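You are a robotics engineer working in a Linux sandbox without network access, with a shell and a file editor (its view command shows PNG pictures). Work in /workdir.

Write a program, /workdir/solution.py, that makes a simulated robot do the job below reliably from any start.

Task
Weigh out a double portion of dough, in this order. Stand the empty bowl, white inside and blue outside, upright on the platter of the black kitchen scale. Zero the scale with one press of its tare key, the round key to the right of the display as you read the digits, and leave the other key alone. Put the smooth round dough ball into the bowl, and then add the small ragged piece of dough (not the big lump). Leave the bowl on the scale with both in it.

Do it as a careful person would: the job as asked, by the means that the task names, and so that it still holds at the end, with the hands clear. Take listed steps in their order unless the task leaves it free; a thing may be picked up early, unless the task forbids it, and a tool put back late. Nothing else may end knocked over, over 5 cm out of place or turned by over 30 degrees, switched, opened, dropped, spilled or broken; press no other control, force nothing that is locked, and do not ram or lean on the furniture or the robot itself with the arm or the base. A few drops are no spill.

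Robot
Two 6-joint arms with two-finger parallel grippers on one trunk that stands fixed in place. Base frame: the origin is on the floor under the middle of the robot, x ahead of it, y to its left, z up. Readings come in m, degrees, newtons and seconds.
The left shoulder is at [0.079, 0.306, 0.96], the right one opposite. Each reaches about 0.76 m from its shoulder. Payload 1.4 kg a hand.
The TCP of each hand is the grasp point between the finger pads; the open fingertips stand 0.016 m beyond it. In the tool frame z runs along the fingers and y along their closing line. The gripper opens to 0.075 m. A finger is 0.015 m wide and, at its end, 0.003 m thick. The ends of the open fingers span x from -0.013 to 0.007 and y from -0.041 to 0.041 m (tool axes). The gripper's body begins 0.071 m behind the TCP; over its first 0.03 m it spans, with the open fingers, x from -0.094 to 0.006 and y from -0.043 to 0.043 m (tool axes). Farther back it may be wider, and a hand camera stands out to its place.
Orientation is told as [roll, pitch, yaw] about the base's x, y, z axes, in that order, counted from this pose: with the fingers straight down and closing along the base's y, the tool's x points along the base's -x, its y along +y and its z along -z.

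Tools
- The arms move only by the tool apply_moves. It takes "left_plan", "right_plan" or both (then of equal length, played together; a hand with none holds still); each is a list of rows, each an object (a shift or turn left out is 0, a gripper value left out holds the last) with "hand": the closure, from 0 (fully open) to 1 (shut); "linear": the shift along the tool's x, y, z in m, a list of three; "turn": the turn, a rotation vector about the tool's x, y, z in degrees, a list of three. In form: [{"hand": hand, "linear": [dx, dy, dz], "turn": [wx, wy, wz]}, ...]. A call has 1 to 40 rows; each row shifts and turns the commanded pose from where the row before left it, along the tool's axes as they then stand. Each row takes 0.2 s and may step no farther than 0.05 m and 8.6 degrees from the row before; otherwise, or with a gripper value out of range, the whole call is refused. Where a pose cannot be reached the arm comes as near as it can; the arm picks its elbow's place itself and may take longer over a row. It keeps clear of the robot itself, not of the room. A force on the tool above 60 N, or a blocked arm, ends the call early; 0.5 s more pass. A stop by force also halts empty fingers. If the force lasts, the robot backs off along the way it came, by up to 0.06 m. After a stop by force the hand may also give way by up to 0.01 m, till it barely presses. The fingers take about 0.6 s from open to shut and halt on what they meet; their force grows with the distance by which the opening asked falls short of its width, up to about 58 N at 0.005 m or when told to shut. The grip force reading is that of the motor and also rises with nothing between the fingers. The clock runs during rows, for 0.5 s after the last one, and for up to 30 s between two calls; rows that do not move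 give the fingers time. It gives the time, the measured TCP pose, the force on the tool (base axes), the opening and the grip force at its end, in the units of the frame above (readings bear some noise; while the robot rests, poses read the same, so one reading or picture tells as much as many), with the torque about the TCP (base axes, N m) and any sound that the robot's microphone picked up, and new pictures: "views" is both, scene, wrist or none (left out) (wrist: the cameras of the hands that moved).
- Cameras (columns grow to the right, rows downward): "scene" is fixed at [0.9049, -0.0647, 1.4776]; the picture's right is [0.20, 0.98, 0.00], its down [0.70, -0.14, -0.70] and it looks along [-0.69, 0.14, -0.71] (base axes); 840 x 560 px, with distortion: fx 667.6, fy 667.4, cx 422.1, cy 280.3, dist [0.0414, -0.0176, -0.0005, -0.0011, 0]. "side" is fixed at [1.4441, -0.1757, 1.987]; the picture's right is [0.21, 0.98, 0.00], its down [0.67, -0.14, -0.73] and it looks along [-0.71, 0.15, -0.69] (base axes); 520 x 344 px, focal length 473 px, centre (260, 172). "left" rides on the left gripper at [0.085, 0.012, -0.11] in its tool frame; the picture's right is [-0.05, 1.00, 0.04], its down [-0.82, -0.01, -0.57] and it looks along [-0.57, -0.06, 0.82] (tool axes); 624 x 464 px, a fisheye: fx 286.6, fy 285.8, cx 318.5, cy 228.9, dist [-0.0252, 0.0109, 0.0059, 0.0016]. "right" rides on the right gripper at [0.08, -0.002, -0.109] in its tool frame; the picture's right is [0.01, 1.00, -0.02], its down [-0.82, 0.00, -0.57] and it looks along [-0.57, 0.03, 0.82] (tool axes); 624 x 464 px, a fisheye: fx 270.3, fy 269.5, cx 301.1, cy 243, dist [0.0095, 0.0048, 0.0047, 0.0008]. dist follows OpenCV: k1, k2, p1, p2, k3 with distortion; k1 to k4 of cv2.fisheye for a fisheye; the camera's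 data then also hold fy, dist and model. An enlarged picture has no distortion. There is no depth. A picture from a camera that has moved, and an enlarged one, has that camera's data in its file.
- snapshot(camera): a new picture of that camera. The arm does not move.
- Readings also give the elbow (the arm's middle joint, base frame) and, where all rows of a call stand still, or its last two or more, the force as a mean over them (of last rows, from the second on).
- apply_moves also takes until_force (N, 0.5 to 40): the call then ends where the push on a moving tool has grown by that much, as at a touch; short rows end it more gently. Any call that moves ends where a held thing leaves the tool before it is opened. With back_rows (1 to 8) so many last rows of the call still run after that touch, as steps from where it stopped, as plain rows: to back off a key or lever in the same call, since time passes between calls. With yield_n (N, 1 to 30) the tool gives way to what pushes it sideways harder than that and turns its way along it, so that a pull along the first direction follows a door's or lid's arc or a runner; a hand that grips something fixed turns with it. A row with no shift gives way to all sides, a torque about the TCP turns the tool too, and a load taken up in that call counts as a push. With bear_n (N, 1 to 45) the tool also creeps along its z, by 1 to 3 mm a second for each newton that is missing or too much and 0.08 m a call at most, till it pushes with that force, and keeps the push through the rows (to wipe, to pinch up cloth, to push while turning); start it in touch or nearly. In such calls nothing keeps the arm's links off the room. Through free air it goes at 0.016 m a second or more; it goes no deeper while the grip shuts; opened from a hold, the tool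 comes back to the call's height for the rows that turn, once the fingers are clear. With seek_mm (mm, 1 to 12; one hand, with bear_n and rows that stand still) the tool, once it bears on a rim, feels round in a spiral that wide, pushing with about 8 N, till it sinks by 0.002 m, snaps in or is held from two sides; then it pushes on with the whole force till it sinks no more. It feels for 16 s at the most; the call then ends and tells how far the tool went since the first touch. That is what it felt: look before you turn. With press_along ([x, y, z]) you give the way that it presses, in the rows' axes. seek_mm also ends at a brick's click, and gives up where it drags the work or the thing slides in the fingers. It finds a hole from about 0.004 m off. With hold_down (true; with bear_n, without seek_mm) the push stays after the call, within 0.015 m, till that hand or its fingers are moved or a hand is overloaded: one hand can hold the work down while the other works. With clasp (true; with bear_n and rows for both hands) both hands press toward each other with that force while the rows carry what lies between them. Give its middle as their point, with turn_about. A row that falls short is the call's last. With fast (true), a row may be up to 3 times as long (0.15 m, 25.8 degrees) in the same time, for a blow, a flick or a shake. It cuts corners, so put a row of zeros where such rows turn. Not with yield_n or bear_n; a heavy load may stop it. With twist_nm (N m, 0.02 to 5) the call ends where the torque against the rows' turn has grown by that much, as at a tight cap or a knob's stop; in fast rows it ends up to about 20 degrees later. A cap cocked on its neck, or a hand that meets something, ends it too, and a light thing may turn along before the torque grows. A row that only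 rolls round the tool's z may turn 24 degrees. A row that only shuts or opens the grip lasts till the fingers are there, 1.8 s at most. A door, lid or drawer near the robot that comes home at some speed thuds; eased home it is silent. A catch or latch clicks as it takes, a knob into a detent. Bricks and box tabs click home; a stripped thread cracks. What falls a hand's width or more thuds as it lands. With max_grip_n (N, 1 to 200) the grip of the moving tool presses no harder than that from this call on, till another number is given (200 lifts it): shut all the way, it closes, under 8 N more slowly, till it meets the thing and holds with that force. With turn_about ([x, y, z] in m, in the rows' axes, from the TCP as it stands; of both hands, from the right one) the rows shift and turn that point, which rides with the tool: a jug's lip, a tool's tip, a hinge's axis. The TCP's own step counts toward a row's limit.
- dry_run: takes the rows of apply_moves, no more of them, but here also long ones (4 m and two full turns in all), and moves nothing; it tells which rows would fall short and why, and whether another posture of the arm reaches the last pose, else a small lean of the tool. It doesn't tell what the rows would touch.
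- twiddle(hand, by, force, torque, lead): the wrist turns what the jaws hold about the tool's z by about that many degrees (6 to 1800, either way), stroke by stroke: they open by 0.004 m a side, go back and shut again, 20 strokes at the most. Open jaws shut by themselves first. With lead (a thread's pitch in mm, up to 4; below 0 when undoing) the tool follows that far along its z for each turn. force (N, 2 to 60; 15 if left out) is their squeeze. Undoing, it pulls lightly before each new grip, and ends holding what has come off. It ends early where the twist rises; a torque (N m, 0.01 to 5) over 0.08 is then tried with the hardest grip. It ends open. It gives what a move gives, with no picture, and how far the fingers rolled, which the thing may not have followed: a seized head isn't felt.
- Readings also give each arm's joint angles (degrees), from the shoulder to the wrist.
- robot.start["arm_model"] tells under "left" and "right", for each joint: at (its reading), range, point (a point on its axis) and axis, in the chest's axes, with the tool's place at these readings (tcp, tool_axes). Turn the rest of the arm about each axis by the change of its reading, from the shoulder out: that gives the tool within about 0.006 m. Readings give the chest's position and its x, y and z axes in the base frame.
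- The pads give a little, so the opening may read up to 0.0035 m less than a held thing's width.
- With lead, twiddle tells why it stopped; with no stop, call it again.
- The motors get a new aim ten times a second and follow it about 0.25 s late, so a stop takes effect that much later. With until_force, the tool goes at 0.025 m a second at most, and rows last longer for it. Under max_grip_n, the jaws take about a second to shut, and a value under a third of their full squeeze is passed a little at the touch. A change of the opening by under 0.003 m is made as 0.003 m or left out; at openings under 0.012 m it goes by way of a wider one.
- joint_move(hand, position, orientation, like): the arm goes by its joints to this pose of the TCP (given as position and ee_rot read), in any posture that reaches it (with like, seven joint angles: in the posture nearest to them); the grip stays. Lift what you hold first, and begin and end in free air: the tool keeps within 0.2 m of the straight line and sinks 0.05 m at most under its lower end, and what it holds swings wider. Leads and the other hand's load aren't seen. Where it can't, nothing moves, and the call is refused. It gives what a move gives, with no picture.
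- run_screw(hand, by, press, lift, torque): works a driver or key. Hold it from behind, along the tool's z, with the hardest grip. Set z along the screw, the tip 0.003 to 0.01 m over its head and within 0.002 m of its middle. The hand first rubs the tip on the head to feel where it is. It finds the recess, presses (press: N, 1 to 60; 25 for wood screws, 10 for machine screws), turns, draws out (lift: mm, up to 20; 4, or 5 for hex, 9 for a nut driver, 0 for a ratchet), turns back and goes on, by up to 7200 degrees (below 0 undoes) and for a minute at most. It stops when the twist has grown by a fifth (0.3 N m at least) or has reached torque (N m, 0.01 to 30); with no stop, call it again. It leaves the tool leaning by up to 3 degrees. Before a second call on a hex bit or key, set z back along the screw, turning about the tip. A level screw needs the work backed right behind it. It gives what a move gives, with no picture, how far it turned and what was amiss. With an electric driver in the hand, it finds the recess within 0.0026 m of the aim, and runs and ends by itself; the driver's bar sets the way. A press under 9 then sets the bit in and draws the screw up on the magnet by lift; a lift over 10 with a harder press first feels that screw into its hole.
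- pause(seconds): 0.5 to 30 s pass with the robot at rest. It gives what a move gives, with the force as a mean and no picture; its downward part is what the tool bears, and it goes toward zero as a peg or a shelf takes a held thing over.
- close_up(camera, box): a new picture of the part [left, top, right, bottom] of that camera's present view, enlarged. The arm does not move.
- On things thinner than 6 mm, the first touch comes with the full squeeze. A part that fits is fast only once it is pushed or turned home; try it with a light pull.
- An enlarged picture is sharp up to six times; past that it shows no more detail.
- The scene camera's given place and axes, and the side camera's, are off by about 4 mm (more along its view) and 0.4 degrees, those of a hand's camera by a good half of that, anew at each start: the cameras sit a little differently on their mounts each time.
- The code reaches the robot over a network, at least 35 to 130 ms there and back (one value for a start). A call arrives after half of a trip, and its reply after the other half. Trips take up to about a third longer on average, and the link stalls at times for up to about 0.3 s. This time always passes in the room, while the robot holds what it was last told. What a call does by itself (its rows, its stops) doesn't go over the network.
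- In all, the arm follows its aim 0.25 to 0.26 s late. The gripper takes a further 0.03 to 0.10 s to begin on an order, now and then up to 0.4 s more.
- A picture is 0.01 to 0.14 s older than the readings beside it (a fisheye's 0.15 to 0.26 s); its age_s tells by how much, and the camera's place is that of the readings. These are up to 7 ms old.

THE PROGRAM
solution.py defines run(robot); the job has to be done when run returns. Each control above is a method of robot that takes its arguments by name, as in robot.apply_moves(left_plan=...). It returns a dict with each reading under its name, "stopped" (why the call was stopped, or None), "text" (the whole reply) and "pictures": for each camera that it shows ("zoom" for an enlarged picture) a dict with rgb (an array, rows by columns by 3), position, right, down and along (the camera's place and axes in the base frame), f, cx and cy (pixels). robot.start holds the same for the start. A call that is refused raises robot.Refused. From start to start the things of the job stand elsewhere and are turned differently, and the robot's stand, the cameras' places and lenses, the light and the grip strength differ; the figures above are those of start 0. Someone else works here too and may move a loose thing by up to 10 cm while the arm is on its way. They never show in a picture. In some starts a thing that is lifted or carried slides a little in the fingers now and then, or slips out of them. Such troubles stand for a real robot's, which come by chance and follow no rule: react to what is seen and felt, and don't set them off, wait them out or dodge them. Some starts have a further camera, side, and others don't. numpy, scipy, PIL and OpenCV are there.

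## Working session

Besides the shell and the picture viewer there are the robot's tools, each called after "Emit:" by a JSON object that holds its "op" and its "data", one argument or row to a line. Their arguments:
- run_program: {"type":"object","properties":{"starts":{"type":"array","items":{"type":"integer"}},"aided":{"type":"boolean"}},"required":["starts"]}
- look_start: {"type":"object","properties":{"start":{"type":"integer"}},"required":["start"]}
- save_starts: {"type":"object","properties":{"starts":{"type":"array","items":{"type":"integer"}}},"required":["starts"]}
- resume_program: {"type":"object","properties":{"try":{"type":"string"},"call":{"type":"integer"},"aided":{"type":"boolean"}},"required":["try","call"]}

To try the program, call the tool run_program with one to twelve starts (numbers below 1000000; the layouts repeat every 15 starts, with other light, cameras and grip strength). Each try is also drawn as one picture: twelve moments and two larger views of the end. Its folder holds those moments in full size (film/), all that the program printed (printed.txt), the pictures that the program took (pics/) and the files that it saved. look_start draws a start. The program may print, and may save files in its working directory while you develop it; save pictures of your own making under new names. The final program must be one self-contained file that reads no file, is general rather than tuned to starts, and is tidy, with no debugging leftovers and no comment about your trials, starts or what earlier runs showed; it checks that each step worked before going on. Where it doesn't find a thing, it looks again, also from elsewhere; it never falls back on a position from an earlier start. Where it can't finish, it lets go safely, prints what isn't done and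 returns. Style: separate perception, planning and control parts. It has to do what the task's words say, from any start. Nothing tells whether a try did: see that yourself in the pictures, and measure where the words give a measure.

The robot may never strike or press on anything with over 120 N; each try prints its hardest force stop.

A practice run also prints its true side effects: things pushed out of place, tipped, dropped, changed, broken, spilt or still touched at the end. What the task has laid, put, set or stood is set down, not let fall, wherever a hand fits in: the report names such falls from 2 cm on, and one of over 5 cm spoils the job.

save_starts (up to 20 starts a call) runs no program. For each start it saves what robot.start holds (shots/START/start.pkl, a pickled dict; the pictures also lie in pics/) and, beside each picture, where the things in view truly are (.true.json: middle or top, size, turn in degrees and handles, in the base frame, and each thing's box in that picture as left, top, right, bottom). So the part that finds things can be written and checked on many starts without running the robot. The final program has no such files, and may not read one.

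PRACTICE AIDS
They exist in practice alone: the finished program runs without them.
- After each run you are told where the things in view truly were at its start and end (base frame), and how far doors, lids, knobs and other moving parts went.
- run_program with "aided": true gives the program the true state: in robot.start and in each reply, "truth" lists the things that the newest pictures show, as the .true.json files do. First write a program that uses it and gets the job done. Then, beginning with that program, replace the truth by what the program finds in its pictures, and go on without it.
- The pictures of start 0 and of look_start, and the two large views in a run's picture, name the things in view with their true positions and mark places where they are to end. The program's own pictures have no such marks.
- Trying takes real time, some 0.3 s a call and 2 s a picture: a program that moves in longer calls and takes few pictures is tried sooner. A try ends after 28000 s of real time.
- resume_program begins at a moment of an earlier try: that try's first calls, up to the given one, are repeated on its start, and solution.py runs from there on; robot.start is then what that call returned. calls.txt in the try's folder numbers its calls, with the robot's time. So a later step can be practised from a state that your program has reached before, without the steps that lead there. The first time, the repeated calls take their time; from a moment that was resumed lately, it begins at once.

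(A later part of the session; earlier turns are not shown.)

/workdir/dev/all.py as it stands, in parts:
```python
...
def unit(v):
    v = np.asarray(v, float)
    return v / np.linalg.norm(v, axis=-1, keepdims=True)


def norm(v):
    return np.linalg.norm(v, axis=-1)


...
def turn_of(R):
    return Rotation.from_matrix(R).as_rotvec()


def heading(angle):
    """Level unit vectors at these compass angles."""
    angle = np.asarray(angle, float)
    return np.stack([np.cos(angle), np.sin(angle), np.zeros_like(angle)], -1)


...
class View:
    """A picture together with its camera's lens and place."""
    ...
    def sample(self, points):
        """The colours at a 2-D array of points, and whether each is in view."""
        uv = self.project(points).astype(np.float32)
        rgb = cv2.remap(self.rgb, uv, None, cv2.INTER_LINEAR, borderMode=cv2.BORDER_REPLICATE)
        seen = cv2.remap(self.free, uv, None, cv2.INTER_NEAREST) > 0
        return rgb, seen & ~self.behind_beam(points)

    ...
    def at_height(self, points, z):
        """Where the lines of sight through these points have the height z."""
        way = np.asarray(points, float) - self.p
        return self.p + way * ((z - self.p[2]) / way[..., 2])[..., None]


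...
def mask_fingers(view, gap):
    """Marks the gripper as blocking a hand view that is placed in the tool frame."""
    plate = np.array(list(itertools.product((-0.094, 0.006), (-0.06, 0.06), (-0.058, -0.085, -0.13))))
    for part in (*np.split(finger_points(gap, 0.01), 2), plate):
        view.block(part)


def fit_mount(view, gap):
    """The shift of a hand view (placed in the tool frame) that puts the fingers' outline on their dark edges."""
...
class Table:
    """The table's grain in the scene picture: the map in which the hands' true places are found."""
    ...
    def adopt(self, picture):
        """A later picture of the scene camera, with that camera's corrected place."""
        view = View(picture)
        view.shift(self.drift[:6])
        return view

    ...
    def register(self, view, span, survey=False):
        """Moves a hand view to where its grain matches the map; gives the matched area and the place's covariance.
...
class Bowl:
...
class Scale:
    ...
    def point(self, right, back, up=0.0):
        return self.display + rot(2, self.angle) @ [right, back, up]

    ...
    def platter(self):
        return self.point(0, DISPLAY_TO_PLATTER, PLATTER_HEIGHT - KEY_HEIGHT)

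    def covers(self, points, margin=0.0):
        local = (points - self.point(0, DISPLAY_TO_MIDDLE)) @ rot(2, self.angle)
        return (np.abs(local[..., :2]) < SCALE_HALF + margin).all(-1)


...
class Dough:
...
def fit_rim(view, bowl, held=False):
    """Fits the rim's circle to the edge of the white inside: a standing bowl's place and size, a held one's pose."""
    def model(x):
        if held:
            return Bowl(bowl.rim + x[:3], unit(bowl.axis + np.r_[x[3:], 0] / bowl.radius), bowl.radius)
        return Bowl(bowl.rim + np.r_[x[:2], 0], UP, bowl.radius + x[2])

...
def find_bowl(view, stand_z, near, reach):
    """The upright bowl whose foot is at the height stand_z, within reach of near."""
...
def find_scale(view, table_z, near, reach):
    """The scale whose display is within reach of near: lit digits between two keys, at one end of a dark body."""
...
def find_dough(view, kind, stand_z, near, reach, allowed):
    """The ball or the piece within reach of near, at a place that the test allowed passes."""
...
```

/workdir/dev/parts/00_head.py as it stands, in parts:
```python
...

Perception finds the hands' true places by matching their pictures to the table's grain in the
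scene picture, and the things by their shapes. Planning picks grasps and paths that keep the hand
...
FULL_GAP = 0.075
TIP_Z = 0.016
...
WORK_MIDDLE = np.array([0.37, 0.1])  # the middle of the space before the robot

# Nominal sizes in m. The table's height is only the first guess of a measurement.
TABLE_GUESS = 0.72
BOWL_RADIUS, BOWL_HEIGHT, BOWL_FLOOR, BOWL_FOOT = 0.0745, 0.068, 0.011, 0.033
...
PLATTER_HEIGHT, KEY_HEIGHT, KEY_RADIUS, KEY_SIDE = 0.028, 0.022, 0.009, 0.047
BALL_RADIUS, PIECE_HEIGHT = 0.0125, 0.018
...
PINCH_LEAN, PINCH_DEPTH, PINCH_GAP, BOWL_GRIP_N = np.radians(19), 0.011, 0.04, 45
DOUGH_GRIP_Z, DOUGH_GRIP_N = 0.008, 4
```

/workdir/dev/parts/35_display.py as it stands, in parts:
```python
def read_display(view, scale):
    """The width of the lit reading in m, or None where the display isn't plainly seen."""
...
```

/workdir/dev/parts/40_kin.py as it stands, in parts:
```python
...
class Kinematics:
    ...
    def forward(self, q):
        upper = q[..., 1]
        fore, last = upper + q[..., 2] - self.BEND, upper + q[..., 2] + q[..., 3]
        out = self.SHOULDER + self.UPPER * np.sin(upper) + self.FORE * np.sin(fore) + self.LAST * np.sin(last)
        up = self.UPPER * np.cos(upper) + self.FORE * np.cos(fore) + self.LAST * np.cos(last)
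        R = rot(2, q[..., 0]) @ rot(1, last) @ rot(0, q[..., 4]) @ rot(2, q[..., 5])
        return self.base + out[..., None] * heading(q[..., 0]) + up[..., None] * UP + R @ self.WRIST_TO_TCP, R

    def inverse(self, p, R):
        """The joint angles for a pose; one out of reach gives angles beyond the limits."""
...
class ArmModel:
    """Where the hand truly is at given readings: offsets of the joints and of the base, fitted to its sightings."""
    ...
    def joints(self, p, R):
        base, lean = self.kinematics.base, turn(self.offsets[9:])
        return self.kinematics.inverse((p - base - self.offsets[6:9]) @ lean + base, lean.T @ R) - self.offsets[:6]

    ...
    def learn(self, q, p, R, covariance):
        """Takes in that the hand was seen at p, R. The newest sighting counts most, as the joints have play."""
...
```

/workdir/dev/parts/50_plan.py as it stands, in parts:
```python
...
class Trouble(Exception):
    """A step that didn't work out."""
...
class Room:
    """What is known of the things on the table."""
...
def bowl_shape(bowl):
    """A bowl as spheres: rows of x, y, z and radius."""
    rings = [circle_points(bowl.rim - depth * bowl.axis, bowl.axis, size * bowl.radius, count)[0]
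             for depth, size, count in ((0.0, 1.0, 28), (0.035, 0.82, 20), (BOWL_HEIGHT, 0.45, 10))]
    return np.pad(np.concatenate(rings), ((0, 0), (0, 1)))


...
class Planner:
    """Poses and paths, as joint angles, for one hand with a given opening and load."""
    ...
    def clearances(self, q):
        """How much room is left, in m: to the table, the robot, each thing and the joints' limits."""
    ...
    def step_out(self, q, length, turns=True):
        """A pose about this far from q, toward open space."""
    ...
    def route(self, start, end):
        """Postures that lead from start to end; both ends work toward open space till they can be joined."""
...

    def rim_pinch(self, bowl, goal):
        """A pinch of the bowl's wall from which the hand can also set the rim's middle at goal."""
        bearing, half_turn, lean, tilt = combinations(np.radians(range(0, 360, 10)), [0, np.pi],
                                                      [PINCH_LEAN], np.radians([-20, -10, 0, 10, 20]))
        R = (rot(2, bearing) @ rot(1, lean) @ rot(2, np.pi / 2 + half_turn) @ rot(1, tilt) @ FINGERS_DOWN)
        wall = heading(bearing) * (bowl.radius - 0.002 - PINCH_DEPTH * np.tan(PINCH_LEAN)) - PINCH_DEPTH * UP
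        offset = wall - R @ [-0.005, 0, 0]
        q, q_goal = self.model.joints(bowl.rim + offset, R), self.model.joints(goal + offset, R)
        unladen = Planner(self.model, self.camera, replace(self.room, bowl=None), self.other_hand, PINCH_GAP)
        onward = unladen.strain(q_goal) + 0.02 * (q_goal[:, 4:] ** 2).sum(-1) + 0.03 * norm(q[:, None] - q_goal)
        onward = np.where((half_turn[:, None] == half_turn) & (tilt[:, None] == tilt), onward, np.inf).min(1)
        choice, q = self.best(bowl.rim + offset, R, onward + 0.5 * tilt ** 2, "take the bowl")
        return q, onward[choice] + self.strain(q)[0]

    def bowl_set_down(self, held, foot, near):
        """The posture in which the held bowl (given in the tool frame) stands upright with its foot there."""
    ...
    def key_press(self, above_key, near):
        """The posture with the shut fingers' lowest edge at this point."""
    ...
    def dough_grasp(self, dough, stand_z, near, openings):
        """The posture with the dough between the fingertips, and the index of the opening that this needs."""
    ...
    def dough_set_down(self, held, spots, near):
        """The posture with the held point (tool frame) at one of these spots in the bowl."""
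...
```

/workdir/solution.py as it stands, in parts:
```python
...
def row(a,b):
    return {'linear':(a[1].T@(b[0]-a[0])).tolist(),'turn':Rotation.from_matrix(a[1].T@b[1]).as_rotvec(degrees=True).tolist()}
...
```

```bash
cd /workdir/dev; cat > parts/60_arm.py <<'E'
# ---------------------------------------------------------------- control

class Arm:
    """Moves one soft arm and keeps track of where its hand truly is."""

    FRICTION = np.radians([0.2, 0.75, 0.35, 0.25, 0.35, 0.45])  # how far each joint trails its aim
    TOLERANCE = np.radians([0.15, 0.15, 0.15, 0.25, 0.25, 0.6])

    def __init__(self, robot, name):
        self.robot, self.name = robot, name
        self.model = ArmModel(1 if name == "left" else -1)
        self.read(robot.start)
        self.home = self.q
        self.aim = None
        self.lead = np.array([-self.FRICTION, self.FRICTION])  # learnt for either way of turning
        self.mount, self.mount_score = np.zeros(3), 0.35
        self.camera = self.in_tool_frame(robot.start["pictures"][name])
        self.held_gap = None  # the opening below which a held thing is lost

    def read(self, reply):
        self.reply = reply
        self.as_read = (np.array(reply[f"{self.name}_position"], float),
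                        Rotation.from_euler("xyz", reply[f"{self.name}_ee_rot"], degrees=True).as_matrix()
                        @ FINGERS_DOWN)
        self.q = self.model.kinematics.inverse(*self.as_read)
        self.gap = reply[f"{self.name}_finger_gap"]

    @property
    def pose(self):
        return self.model.pose(self.q)

    def in_tool_frame(self, picture):
        view, (p, R) = View(picture), self.as_read
        view.p, view.R = (view.p - p) @ R, R.T @ view.R
        if self.mount_score < 0.55 and self.gap > 0.035:
            mount, score = fit_mount(view, self.gap)
            if score > self.mount_score:
                self.mount, self.mount_score = mount, score
        view.p = view.p + self.mount
        mask_fingers(view, self.gap)
        return view

    def look(self, table, survey=False):
        """A new view of the hand's camera, at its true place; and whether the table's grain confirmed that place."""
        self.read(self.robot.snapshot(camera=self.name))
        self.camera = self.in_tool_frame(self.reply["pictures"][self.name])
        p, R = self.pose
        expected = copy.copy(self.camera)
        expected.p, expected.R, expected.pivot = p + R @ self.camera.p, R @ self.camera.R, p
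        for span in np.radians([2.5, 8] if self.model.sightings else [8]):
            view = copy.copy(expected)
            area, covariance = table.register(view, span, survey)
            true_R = view.R @ self.camera.R.T
            true_p = view.p - true_R @ self.camera.p
            if area > 0.22 * span and norm(true_p - p) < 0.012 + 0.15 * span:
                to_tcp = np.eye(6)
                to_tcp[:3, 3:] = np.cross(np.eye(3), true_p - view.p).T
                self.model.learn(self.q, true_p, true_R, to_tcp @ covariance @ to_tcp.T)
                return view, True
        return expected, False

    def relax(self):
        """Sets the arm's aim to where it stands."""
        self.aim = self.q
        self.read(self.robot.joint_move(hand=self.name, position=self.reply[f"{self.name}_position"],
                                        orientation=self.reply[f"{self.name}_ee_rot"],
                                        like=self.reply[f"{self.name}_joint angles"]))

    def play(self, aims, paces):
        """Leads the arm's aim through these joint angles, at so many m a row."""
        rows = []
        for aim, pace in zip(aims, paces):
            for count in itertools.count(1):
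                p, R = self.model.kinematics.forward(np.linspace(self.aim, aim, count + 1))
                shifts = (np.diff(p, axis=0)[:, None] @ R[:-1])[:, 0]
                turns = np.degrees(turn_of(R[:-1].transpose(0, 2, 1) @ R[1:]))
                if norm(shifts).max() <= pace and norm(turns).max() <= 220 * pace:
                    break
            rows += [{"linear": s.tolist(), "turn": t.tolist()} for s, t in zip(shifts, turns)]
            self.aim = aim
        for first in range(0, len(rows), 40):
            self.read(self.robot.apply_moves(**{f"{self.name}_plan": rows[first:first + 40]}))
            stopped = self.reply["stopped"]
            behind = norm(self.model.kinematics.forward(self.aim)[0] - self.as_read[0])
            if stopped or "short" in self.reply["text"] or (first + 40 >= len(rows) and behind > 0.04):
                self.relax()
                raise Trouble(f"the {self.name} arm was held up: {stopped or 'it fell short'}")
        if self.held_gap and not self.holds():
            raise Trouble(f"the {self.name} hand lost what it held")

    def leading(self, start, end, aim):
        """The aims that just overcome the joints' friction at the start and at the end of a move."""
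        moving = np.abs(end - start) > self.TOLERANCE
        lead = np.where(end > start, self.lead[1], self.lead[0])
        resting = np.clip(aim, *(end + self.lead))
        return [np.where(moving, start + lead, resting), np.where(moving, end + lead, resting)]

    def follow(self, path, paces):
        if self.aim is None:
            self.relax()
        corners, aims = [self.q, *path], [self.aim]
        for start, end in zip(corners, path):
            aims += self.leading(start, end, aims[-1])
        self.play(aims[1:], [pace for pair in zip([0.03] * len(path), paces) for pace in pair])
        for k, way in enumerate((-1, 1)):
            lag = way * np.clip(way * (self.aim - self.q), -0.5 * self.FRICTION, 3 * self.FRICTION)
            self.lead[k] = np.where(way * (corners[-1] - corners[-2]) > self.TOLERANCE, lag, self.lead[k])

    def settle(self, q, within):
        """Works off what friction and sag leave of the way to q."""
        for _ in range(4):
            if norm(self.model.pose(q)[0] - self.pose[0]) > within:
                self.follow([q], [0.01])

    def travel(self, planner, q, within=0.004):
        path = planner.route(self.q, q)
        corners = np.array([self.q, *path])
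        lengths = norm(np.diff(self.model.pose(corners)[0], axis=0))
        self.follow(path, np.clip(lengths / 4, 0.008, 0.02 if self.held_gap else 0.03))
        self.settle(q, within)

    def shift(self, by):
        p, R = self.pose
        self.follow([self.model.joints(p + by, R)], [0.008])

    def sink(self, depth, step=0.003):
        """Lowers the aim step by step; yields how far it lies below the hand once that has come to a stand."""
        p, R = self.pose
        for sunk in np.arange(step, depth, step):
            before, q = self.pose[0][2], self.model.joints(p - sunk * UP, R)
            self.play(self.leading(self.model.joints(p, R), q, self.aim)[1:], [0.005])
            now = self.pose[0][2]
            yield now - (p[2] - sunk) if before - now < 0.35 * step else 0.0

    def open_to(self, gap):
        self.held_gap = None
        if abs(gap - self.gap) > 0.003:
            self.read(self.robot.apply_moves(**{f"{self.name}_plan": [{"hand": max(1 - gap / FULL_GAP, 0.0)}]}))

    def grip(self, force, least_gap=None):
        self.read(self.robot.apply_moves(**{f"{self.name}_plan": [{"hand": 1.0}, {}, {}]}, max_grip_n=force))
        self.held_gap = least_gap

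    def holds(self):
        return self.held_gap is not None and self.gap > self.held_gap


E
cat > parts/70_job.py <<'E'
def place_of(thing):
    return thing.rim if isinstance(thing, Bowl) else thing.display if isinstance(thing, Scale) else thing.middle


class Job:
    """The steps of the task."""

    def __init__(self, robot):
        self.robot = robot
        self.arms = self.left, self.right = Arm(robot, "left"), Arm(robot, "right")
        self.table = Table(View(robot.start["pictures"]["scene"]))
        self.room = Room(TABLE_GUESS)

    def planner(self, arm, gap=None, load=None):
        other = self.right if arm is self.left else self.left
        p, R = other.pose
        return Planner(arm.model, arm.camera, self.room, p + R @ [-0.02, 0, TIP_Z],
                       arm.gap if gap is None else gap, load)

    # Finding things

    def survey(self):
        """Measures the table's height and finds the things."""
        self.left.look(self.table, survey=True)
        self.room.table_z = self.table.z
        for kind in ("scale", "bowl", "ball", "piece"):
            setattr(self.room, kind, self.find(kind, self.table.scene))

    def scene_view(self):
        return self.table.adopt(self.robot.snapshot(camera="scene")["pictures"]["scene"])

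    def find(self, kind, view, near=None, reach=0.14):
        room = self.room
        if near is None:
            near, reach = np.r_[WORK_MIDDLE, room.table_z], 0.62
        if kind == "scale":
            return find_scale(view, room.table_z, near, reach)
        if kind == "bowl":
            on_scale = room.scale and find_bowl(view, room.scale.platter[2], room.scale.platter, 0.07)
            return on_scale or find_bowl(view, room.table_z, near, reach)

        def on_table(grid):
            allowed = grid[..., 0] > 0
            if room.scale:
                allowed &= ~room.scale.covers(view.at_height(grid, room.scale.display[2]), -0.005)
            if room.bowl:
                allowed &= norm(view.at_height(grid, room.bowl.rim[2]) - room.bowl.rim) > room.bowl.radius
            return allowed

        return find_dough(view, kind, room.table_z, near, reach, on_table)

    def search(self, kind):
        """Looks for a thing with the scene camera, then with the hands' cameras from several places."""
        found = self.find(kind, self.scene_view())
        for x, y in SEARCH_SPOTS:
            if found:
                break
            arm = self.left if y > 0 else self.right
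            planner = self.planner(arm)
            arm.travel(planner, planner.lookout([x, y, self.room.table_z], arm.home, 0.3))
            found = self.find(kind, arm.look(self.table)[0])
        if not found:
            raise Trouble(f"the {kind} wasn't found")
        setattr(self.room, kind, found)

    def sight(self, arm, kind):
        """Looks at a thing with the hand's camera; gives how far it is from where it was thought to be."""
        before = place_of(getattr(self.room, kind))
        view = arm.look(self.table)[0]
        found = self.find(kind, view, before)
        if found:
            setattr(self.room, kind, found)
        elif view.sample(before[None, None])[1].all():
            known = getattr(self.room, kind)
            self.search(kind)
            if norm(place_of(getattr(self.room, kind)) - before) < 0.012:
                setattr(self.room, kind, known)
        return norm(place_of(getattr(self.room, kind)) - before)

    def close_in(self, arm, kind, plan, standoff):
        """Brings the hand near the planned posture, till the thing is seen where the plan had it; gives the posture."""
        q = plan(self.planner(arm))
        for _ in range(5):
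            planner = self.planner(arm)
            arm.travel(planner, planner.step_out(q, standoff, turns=False), 0.003)
            moved = self.sight(arm, kind)
            q = plan(self.planner(arm))
            if moved < 0.01 and np.abs(q - arm.q).max() < 0.45:
                return q
        raise Trouble(f"the hand didn't get near the {kind}")

    # The bowl

    def place_bowl(self):
        room = self.room
        goal = room.scale.platter + BOWL_HEIGHT * UP
        costs = {}
        for arm in self.arms:
            try:
                costs[arm] = self.planner(arm, PINCH_GAP).rim_pinch(room.bowl, goal, arm.q)[1]
            except Trouble:
                continue
        arm = min(costs, key=costs.get)
        arm.open_to(PINCH_GAP)
        if not arm.model.sightings:
            planner = self.planner(arm)
            arm.travel(planner, planner.lookout(room.bowl.rim, planner.rim_pinch(room.bowl, goal, arm.q)[0], 0.26))
            self.sight(arm, "bowl")
        q = self.close_in(arm, "bowl", lambda planner: planner.rim_pinch(room.bowl, goal, arm.q)[0], 0.055)
        arm.travel(self.planner(arm), q, 0.002)
        arm.grip(BOWL_GRIP_N, 0.001)
        if not arm.holds():
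            raise Trouble("the fingers missed the bowl's rim")
        p, R = arm.pose
        held = Bowl((room.bowl.rim - p) @ R, UP @ R, room.bowl.radius)
        room.bowl = None
        arm.shift(0.05 * UP)
        view = arm.look(self.table)[0]
        self.held_debug(arm, view, held)
        planner = self.planner(arm, load=bowl_shape(held))
        arm.travel(planner, planner.bowl_set_down(held, room.scale.platter + 0.025 * UP, arm.q))
        view = arm.look(self.table)[0]
        self.held_debug(arm, view, held)
        arm.travel(planner, planner.bowl_set_down(held, room.scale.platter + 0.008 * UP, arm.q))
        if not any(pressed > 0.005 for pressed in arm.sink(0.035)):
            raise Trouble("the bowl didn't meet the platter")
        arm.open_to(0.03)
        p, R = arm.pose
        room.bowl = Bowl(p + R @ held.rim, UP, held.radius)
        arm.shift(0.05 * unit(UP - R[:, 2]))
        self.sight(arm, "bowl")
        if arm is self.right:
            arm.travel(self.planner(arm), arm.home)

    def tare(self):
        arm, room = self.left, self.room
        arm.grip(20)

        def press(planner):
            return planner.key_press(room.scale.tare_key + 0.008 * UP, arm.q)

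        planner = self.planner(arm)
        panel = [room.scale.point(side, 0) for side in (-KEY_SIDE, 0, KEY_SIDE)]
        lookout = planner.lookout(panel, press(planner), 0.2)
        arm.travel(planner, lookout)
        self.sight(arm, "scale")
        print("display", read_display(arm.look(self.table)[0], room.scale))
        arm.travel(self.planner(arm), self.close_in(arm, "scale", press, 0.02), 0.0015)
        for pressed in arm.sink(0.035):
            print("press", pressed, read_display(arm.look(self.table)[0], room.scale))
            if pressed > 0.012:
                break
        arm.shift(0.015 * UP)
        arm.travel(self.planner(arm), lookout)
        print("display", read_display(arm.look(self.table)[0], room.scale))

    def add_dough(self, kind):
        arm, room = self.left, self.room
        if not getattr(room, kind):
            self.search(kind)
        gap = 0.046 if kind == "ball" else 0.058

        def grasp(planner):
            return planner.dough_grasp(getattr(room, kind), room.table_z, arm.q, gap)

        planner = self.planner(arm)
        arm.travel(planner, planner.lookout(getattr(room, kind).middle, grasp(self.planner(arm, gap)), 0.2))
        arm.open_to(gap)
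        self.sight(arm, kind)
        arm.travel(self.planner(arm), self.close_in(arm, kind, grasp, 0.03), 0.0015)
        arm.look(self.table)
        arm.grip(DOUGH_GRIP_N, 0.012)
        if not arm.holds():
            raise Trouble(f"the fingers missed the dough {kind}")
        p, R = arm.pose
        dough = getattr(room, kind)
        held = (dough.middle - p) @ R
        setattr(room, kind, None)
        planner = self.planner(arm, load=np.array([[*held, 0.009]]))
        spots = room.bowl.foot + (BOWL_FLOOR + BALL_RADIUS + 0.004) * UP + np.zeros((1, 3))
        if kind == "piece":
            spots = spots + 0.028 * heading(np.radians(range(0, 360, 30))) + 0.006 * UP
        arm.travel(planner, planner.dough_set_down(held, spots, arm.q), 0.002)
        arm.look(self.table)
        arm.open_to(arm.gap + 0.012)
        arm.shift(0.07 * UP)
        arm.look(self.table)


def run(robot):
    job = Job(robot)
    job.survey()
    job.place_bowl()
    job.tare()
    job.add_dough("ball")
    job.add_dough("piece")
    job.left.travel(job.planner(job.left), job.left.home)
    job.left.look(job.table)
E
python - <<'E'
s=open('parts/50_plan.py').read()
s=s.replace("def rim_pinch(self, bowl, goal):","def rim_pinch(self, bowl, goal, near):").replace('onward + 0.5 * tilt ** 2, "take','onward + 0.5 * tilt ** 2 + 0.05 * norm(q - near), "take')
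open('parts/50_plan.py','w').write(s)
s=open('parts/00_head.py').read()
s=s.replace("\n# Nominal sizes","SEARCH_SPOTS = [(0.3, 0.3), (0.1, 0.33), (0.3, 0.05), (0.1, 0.12), (0.25, 0.52), (0.4, -0.25), (0.15, -0.15)]\n\n# Nominal sizes")
open('parts/00_head.py','w').write(s)
E
cat > debug.py <<'E'


# ---- development only
import pickle, time, traceback
np.set_printoptions(suppress=True, linewidth=200, precision=4)
_LOG = open('log.txt', 'w'); _V = []; _T = {}; _ST = {'t': 0, 'n': 0}
def _log(*a):
    _LOG.write('%5.1f #%d ' % (_ST['t'], _ST['n']) + ' '.join(str(x) for x in a) + '\n'); _LOG.flush()
_print = print
def print(*a):
    _log('PRINT', *a); _print(*a)
class _Spy:
    def __init__(s, r):
        s.r = r; s.start = r.start; s.Refused = r.Refused; s.note(r.start)
    def note(s, rep):
        _ST['t'] = rep.get('time_s', _ST['t'])
        for t in rep.get('truth') or []:
            o = _T.get(t['name']); _T[t['name']] = t
            if o and 'centre' in t and norm(np.subtract(t['centre'], o['centre'])) > .0025: _log('   truth moved', t['name'], t['centre'], t.get('tilt'))
            if t['name'].endswith('key') and abs(t['now']) > 1e-4: _log('   key', t['name'], t['now'])
    def __getattr__(s, k):
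        def f(**kw):
            rep = getattr(s.r, k)(**kw); _ST['n'] += 1; s.note(rep)
            extra = [l for l in rep['text'].split('\n') if not l.startswith(('left_', 'right_', 'chest', 'time_s'))]
            if k in ('apply_moves', 'joint_move') and (rep['stopped'] or any(w in ' '.join(extra) for w in ('short', 'sound', 'thud', 'click'))): _log('   TEXT', extra)
            return rep
        return f
def _wrap(c, n, after):
    g = getattr(c, n)
    def f(*a, **k):
        t = time.process_time(); r = g(*a, **k); after(r, time.process_time() - t, *a, **k); return r
    setattr(c, n, f)
def _mm(v): return (np.asarray(v) * 1e3).round(1)
_wrap(Table, 'register', lambda r, t, s, v, span, *a, **k: _ST.update(area=r[0]))
def _lk(r, t, s, *a, **k):
    v = copy.copy(r[0]); v.rgb = cv2.imencode('.png', v.rgb.astype(np.uint8))[1]; v.free = cv2.imencode('.png', v.free)[1]
    _V.append(dict(view=v.__dict__, truth=copy.deepcopy(_T), pose=s.pose, gap=s.gap, z=a[0].z, t=_ST['t'], step=_ST.get('step'), room={k: getattr(x, '__dict__', x) for k, x in _ST['job'].room.__dict__.items()}))
    _log('look', len(_V) - 1, s.name, 'ok' if r[1] else 'NOT REGISTERED', 'area %.3f' % _ST['area'], 'jump', _mm(s.pose[0] - r[0].pivot), 'tcp', _mm(s.pose[0] - [0, 0, a[0].z]), 'cpu %.1f' % t)
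_wrap(Arm, 'look', _lk)
_N = dict(bowl='cereal bowl', scale='tare key', ball='dough ball', piece='torn dough piece')
def _fd(r, t, s, kind, view, *a, **k):
    p = None if r is None else r.tare_key if kind == 'scale' else place_of(r)
    _log('find', kind, 'hand' if view.fisheye else 'scene', 'NONE' if r is None else (_mm(p), 'err', _mm(p - _T[_N[kind]]['centre']) if _N[kind] in _T else '', 'score %.2f' % r.score), 'cpu %.1f' % t)
_wrap(Job, 'find', _fd)
_wrap(Job, '__init__', lambda r, t, s, *a: _ST.update(job=s))
_wrap(Planner, 'best', lambda r, t, s, p, R, c, what: _log('plan', what, np.degrees(r[1]).round(), 'tilt %.0f' % np.degrees(np.arccos(-R[r[0], 2, 2].clip(-1, 1))), 'clear', _mm(s.clearances(r[1])).round(), 'cpu %.1f' % t))
_wrap(Planner, 'route', lambda r, t, s, *a: _log('route', len(r), 'cpu %.1f' % t))
_wrap(Arm, 'travel', lambda r, t, s, pl, q, *a, **k: _log('arrived', _mm(s.pose[0] - s.model.pose(q)[0]), 'F', s.reply[s.name + '_force'], 'gap', s.gap))
_wrap(Arm, 'grip', lambda r, t, s, *a, **k: _log('grip', s.gap, s.reply[s.name + '_grip_force']))
_sink = Arm.sink
def _s(s, *a, **k):
    for x in _sink(s, *a, **k):
        _log('sink', _mm(x), _mm(s.pose[0]), s.reply[s.name + '_force']); yield x
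Arm.sink = _s
def _hd(s, arm, view, held):
    p, R = arm.pose; b = Bowl(p + R @ held.rim, R @ held.axis, held.radius); f = fit_rim(view, b, True)
    _log('held', b, f, _T.get('cereal bowl'))
Job.held_debug = _hd
_run = run
def run(robot):
    try: _run(_Spy(robot))
    except Exception: print(traceback.format_exc()[-700:])
    pickle.dump(_V, open('views.pkl', 'wb'))
E
cat > build.sh <<'E'
#!/bin/bash
cd /workdir/dev
if [ "$1" = final ]; then cat parts/*.py > ../solution.py; else cat parts/*.py debug.py > ../solution.py; fi
python -c "compile(open('/workdir/solution.py').read(),'s','exec')"; wc -l ../solution.py
E
chmod +x build.sh; ./build.sh
```

```text
1357 ../solution.py
```

Emit:
{"op": "run_program", "data": {
  "starts": [10,2],
  "aided": true
}}

```text
start 10: the program ran to its end; ended at 1 s after 1 calls; force stops 0; side effects: none; picture: runs/010_start10/film.png
truly, at the start (base frame, m): cereal bowl middle [0.358, -0.356, 0.75], turned -165.0 degrees; scale platter top [0.332, -0.094, 0.744], turned 175.0 degrees; tare key middle [0.294, 0.013, 0.737], slid to -0.0 (shut 0.0, open 0.002); dough ball middle [0.264, 0.154, 0.728]; torn dough piece middle [0.363, 0.155, 0.724]; power key middle [0.388, 0.005, 0.737], slid to -0.0 (shut 0.0, open 0.002); kitchen scale middle [0.334, -0.064, 0.73], turned 175.0 degrees
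truly, at the end (base frame, m): cereal bowl middle [0.358, -0.356, 0.75], turned -165.0 degrees; scale platter top [0.332, -0.094, 0.744], turned 175.0 degrees; tare key middle [0.294, 0.013, 0.737], slid to -0.0 (shut 0.0, open 0.002); dough ball middle [0.264, 0.154, 0.728]; torn dough piece middle [0.363, 0.155, 0.724]; power key middle [0.388, 0.005, 0.737], slid to -0.0 (shut 0.0, open 0.002); kitchen scale middle [0.334, -0.064, 0.73], turned 175.0 degrees
truly, parts that move: tare key slides from 0 (shut) to 2 (open) mm: -0 at the start, -0 to -0 on the way, -0 at the end; power key slides from 0 (shut) to 2 (open) mm: -0 at the start, -0 to -0 on the way, -0 at the end
 1288, in run
    job.survey()
    ~~~~~~~~~~^^
  File "solution.py", line 1120, in survey
    self.left.look(self.table, survey=True)
    ~~~~~~~~~~~~~~^^^^^^^^^^^^^^^^^^^^^^^^^
  File "solution.py", line 1325, in f
    t = time.process_time(); r = g(*a, **k); after(r, time.process_time() - t, *a, **k); return r
                                 ~^^^^^^^^^
  File "solution.py", line 994, in look
    self.read(self.robot.snapshot(camera=self.name))
    ~~~~~~~~~^^^^^^^^^^^^^^^^^^^^^^^^^^^^^^^^^^^^^^^
  File "solution.py", line 971, in read
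    self.as_read = (np.array(reply[f"{self.name}_position"], float),
                             ~~~~~^^^^^^^^^^^^^^^^^^^^^^^^^
KeyError: 'left_position'

start 2: the program ran to its end; ended at 1 s after 1 calls; force stops 0; side effects: none; picture: runs/010_start2/film.png
truly, at the start (base frame, m): cereal bowl middle [0.583, -0.106, 0.759], turned 115.0 degrees; scale platter top [0.384, 0.07, 0.753], turned -147.0 degrees; tare key middle [0.288, 0.13, 0.746], slid to -0.0 (shut 0.0, open 0.002); dough ball middle [0.169, 0.208, 0.737]; torn dough piece middle [0.242, 0.276, 0.733]; power key middle [0.366, 0.182, 0.746], slid to -0.0 (shut 0.0, open 0.002); kitchen scale middle [0.367, 0.095, 0.739], turned -147.0 degrees; dough lump middle [0.397, 0.51, 0.751]; dough tray middle [0.425, 0.494, 0.733], turned 136.0 degrees
truly, at the end (base frame, m): cereal bowl middle [0.583, -0.106, 0.759], turned 115.0 degrees; scale platter top [0.384, 0.07, 0.753], turned -147.0 degrees; tare key middle [0.288, 0.13, 0.746], slid to -0.0 (shut 0.0, open 0.002); dough ball middle [0.169, 0.208, 0.737]; torn dough piece middle [0.242, 0.276, 0.733]; power key middle [0.366, 0.182, 0.746], slid to -0.0 (shut 0.0, open 0.002); kitchen scale middle [0.367, 0.095, 0.739], turned -147.0 degrees; dough lump middle [0.397, 0.51, 0.751]; dough tray middle [0.425, 0.494, 0.733], turned 136.0 degrees
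truly, parts that move: tare key slides from 0 (shut) to 2 (open) mm: -0 at the start, -0 to -0 on the way, -0 at the end; power key slides from 0 (shut) to 2 (open) mm: -0 at the start, -0 to -0 on the way, -0 at the end
 1288, in run
    job.survey()
    ~~~~~~~~~~^^
  File "solution.py", line 1120, in survey
    self.left.look(self.table, survey=True)
    ~~~~~~~~~~~~~~^^^^^^^^^^^^^^^^^^^^^^^^^
  File "solution.py", line 1325, in f
    t = time.process_time(); r = g(*a, **k); after(r, time.process_time() - t, *a, **k); return r
                                 ~^^^^^^^^^
  File "solution.py", line 994, in look
    self.read(self.robot.snapshot(camera=self.name))
    ~~~~~~~~~^^^^^^^^^^^^^^^^^^^^^^^^^^^^^^^^^^^^^^^
  File "solution.py", line 971, in read
    self.as_read = (np.array(reply[f"{self.name}_position"], float),
                             ~~~~~^^^^^^^^^^^^^^^^^^^^^^^^^
KeyError: 'left_position'
```

```bash
cd /workdir/dev; wc -l parts/*; python - <<'E'
s=open('parts/60_arm.py').read()
s=s.replace('self.read(self.robot.snapshot(camera=self.name))','self.send([{}], views="wrist")')
s=s.replace('''    @property
    def pose''','''    def send(self, rows, **options):
        self.read(self.robot.apply_moves(**{f"{self.name}_plan": rows}, **options))

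    @property
    def pose''')
s=s.replace('self.read(self.robot.apply_moves(**{f"{self.name}_plan": rows[first:first + 40]}))','self.send(rows[first:first + 40])')
s=s.replace('self.read(self.robot.apply_moves(**{f"{self.name}_plan": [{"hand": max(1 - gap / FULL_GAP, 0.0)}]}))','self.send([{"hand": max(1 - gap / FULL_GAP, 0.0)}])')
s=s.replace('self.read(self.robot.apply_moves(**{f"{self.name}_plan": [{"hand": 1.0}, {}, {}]}, max_grip_n=force))','self.send([{"hand": 1.0}, {}, {}], max_grip_n=force)')
open('parts/60_arm.py','w').write(s)
E
sed -i 's/\[-700:\]/[-300:]); _log(traceback.format_exc()/' debug.py; ./build.sh
```

```text
   43 parts/00_head.py
   55 parts/10_geom.py
   85 parts/20_view.py
   31 parts/22_hand.py
  103 parts/25_reg.py
  311 parts/30_things.py
   12 parts/35_display.py
   79 parts/40_kin.py
  230 parts/50_plan.py
  147 parts/60_arm.py
  198 parts/70_job.py
 1294 total
1360 ../solution.py
```

Emit:
{"op": "run_program", "data": {
  "starts": [10],
  "aided": true
}}

```text
start 10: the program ran to its end; ended at 194 s after 104 calls; force stops 0; side effects: none; picture: runs/011_start10/film.png
truly, at the start (base frame, m): cereal bowl middle [0.358, -0.356, 0.75], turned -165.0 degrees; scale platter top [0.332, -0.094, 0.744], turned 175.0 degrees; tare key middle [0.294, 0.013, 0.737], slid to -0.0 (shut 0.0, open 0.002); dough ball middle [0.264, 0.154, 0.728]; torn dough piece middle [0.363, 0.155, 0.724]; power key middle [0.388, 0.005, 0.737], slid to -0.0 (shut 0.0, open 0.002); kitchen scale middle [0.334, -0.064, 0.73], turned 175.0 degrees
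truly, at the end (base frame, m): cereal bowl middle [0.334, -0.095, 0.778], turned -134.0 degrees; scale platter top [0.332, -0.095, 0.744], turned 175.0 degrees; tare key middle [0.294, 0.012, 0.737], slid to -0.0 (shut 0.0, open 0.002); dough ball middle [0.264, 0.154, 0.728]; torn dough piece middle [0.363, 0.155, 0.724]; power key middle [0.387, 0.004, 0.737], slid to -0.0 (shut 0.0, open 0.002); kitchen scale middle [0.334, -0.065, 0.73], turned 175.0 degrees; dough lump middle [0.635, 0.225, 0.742]; dough tray middle [0.645, 0.194, 0.724], turned 93.0 degrees
truly, parts that move: tare key slides from 0 (shut) to 2 (open) mm: -0 at the start, -0 to 1.5 on the way, -0 at the end; power key slides from 0 (shut) to 2 (open) mm: -0 at the start, -0 to -0 on the way, -0 at the end
display 0.050800000000000005
press 0.0 None
press 0.0011491146507861538 None
press 0.0032622747641520844 None
press 0.0 None
press 0.008035168055167796 None
press 0.010710427621356877 None
press 0.013925617167444115 None
display 0.0296
avel(self.planner(arm), self.close_in(arm, kind, grasp, 0.03), 0.0015)
                                  ~~~~~~~~~~~~~^^^^^^^^^^^^^^^^^^^^^^^^
  File "solution.py", line 1189, in close_in
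    raise Trouble(f"the hand didn't get near the {kind}")
<run_path>.Trouble: the hand didn't get near the ball
```

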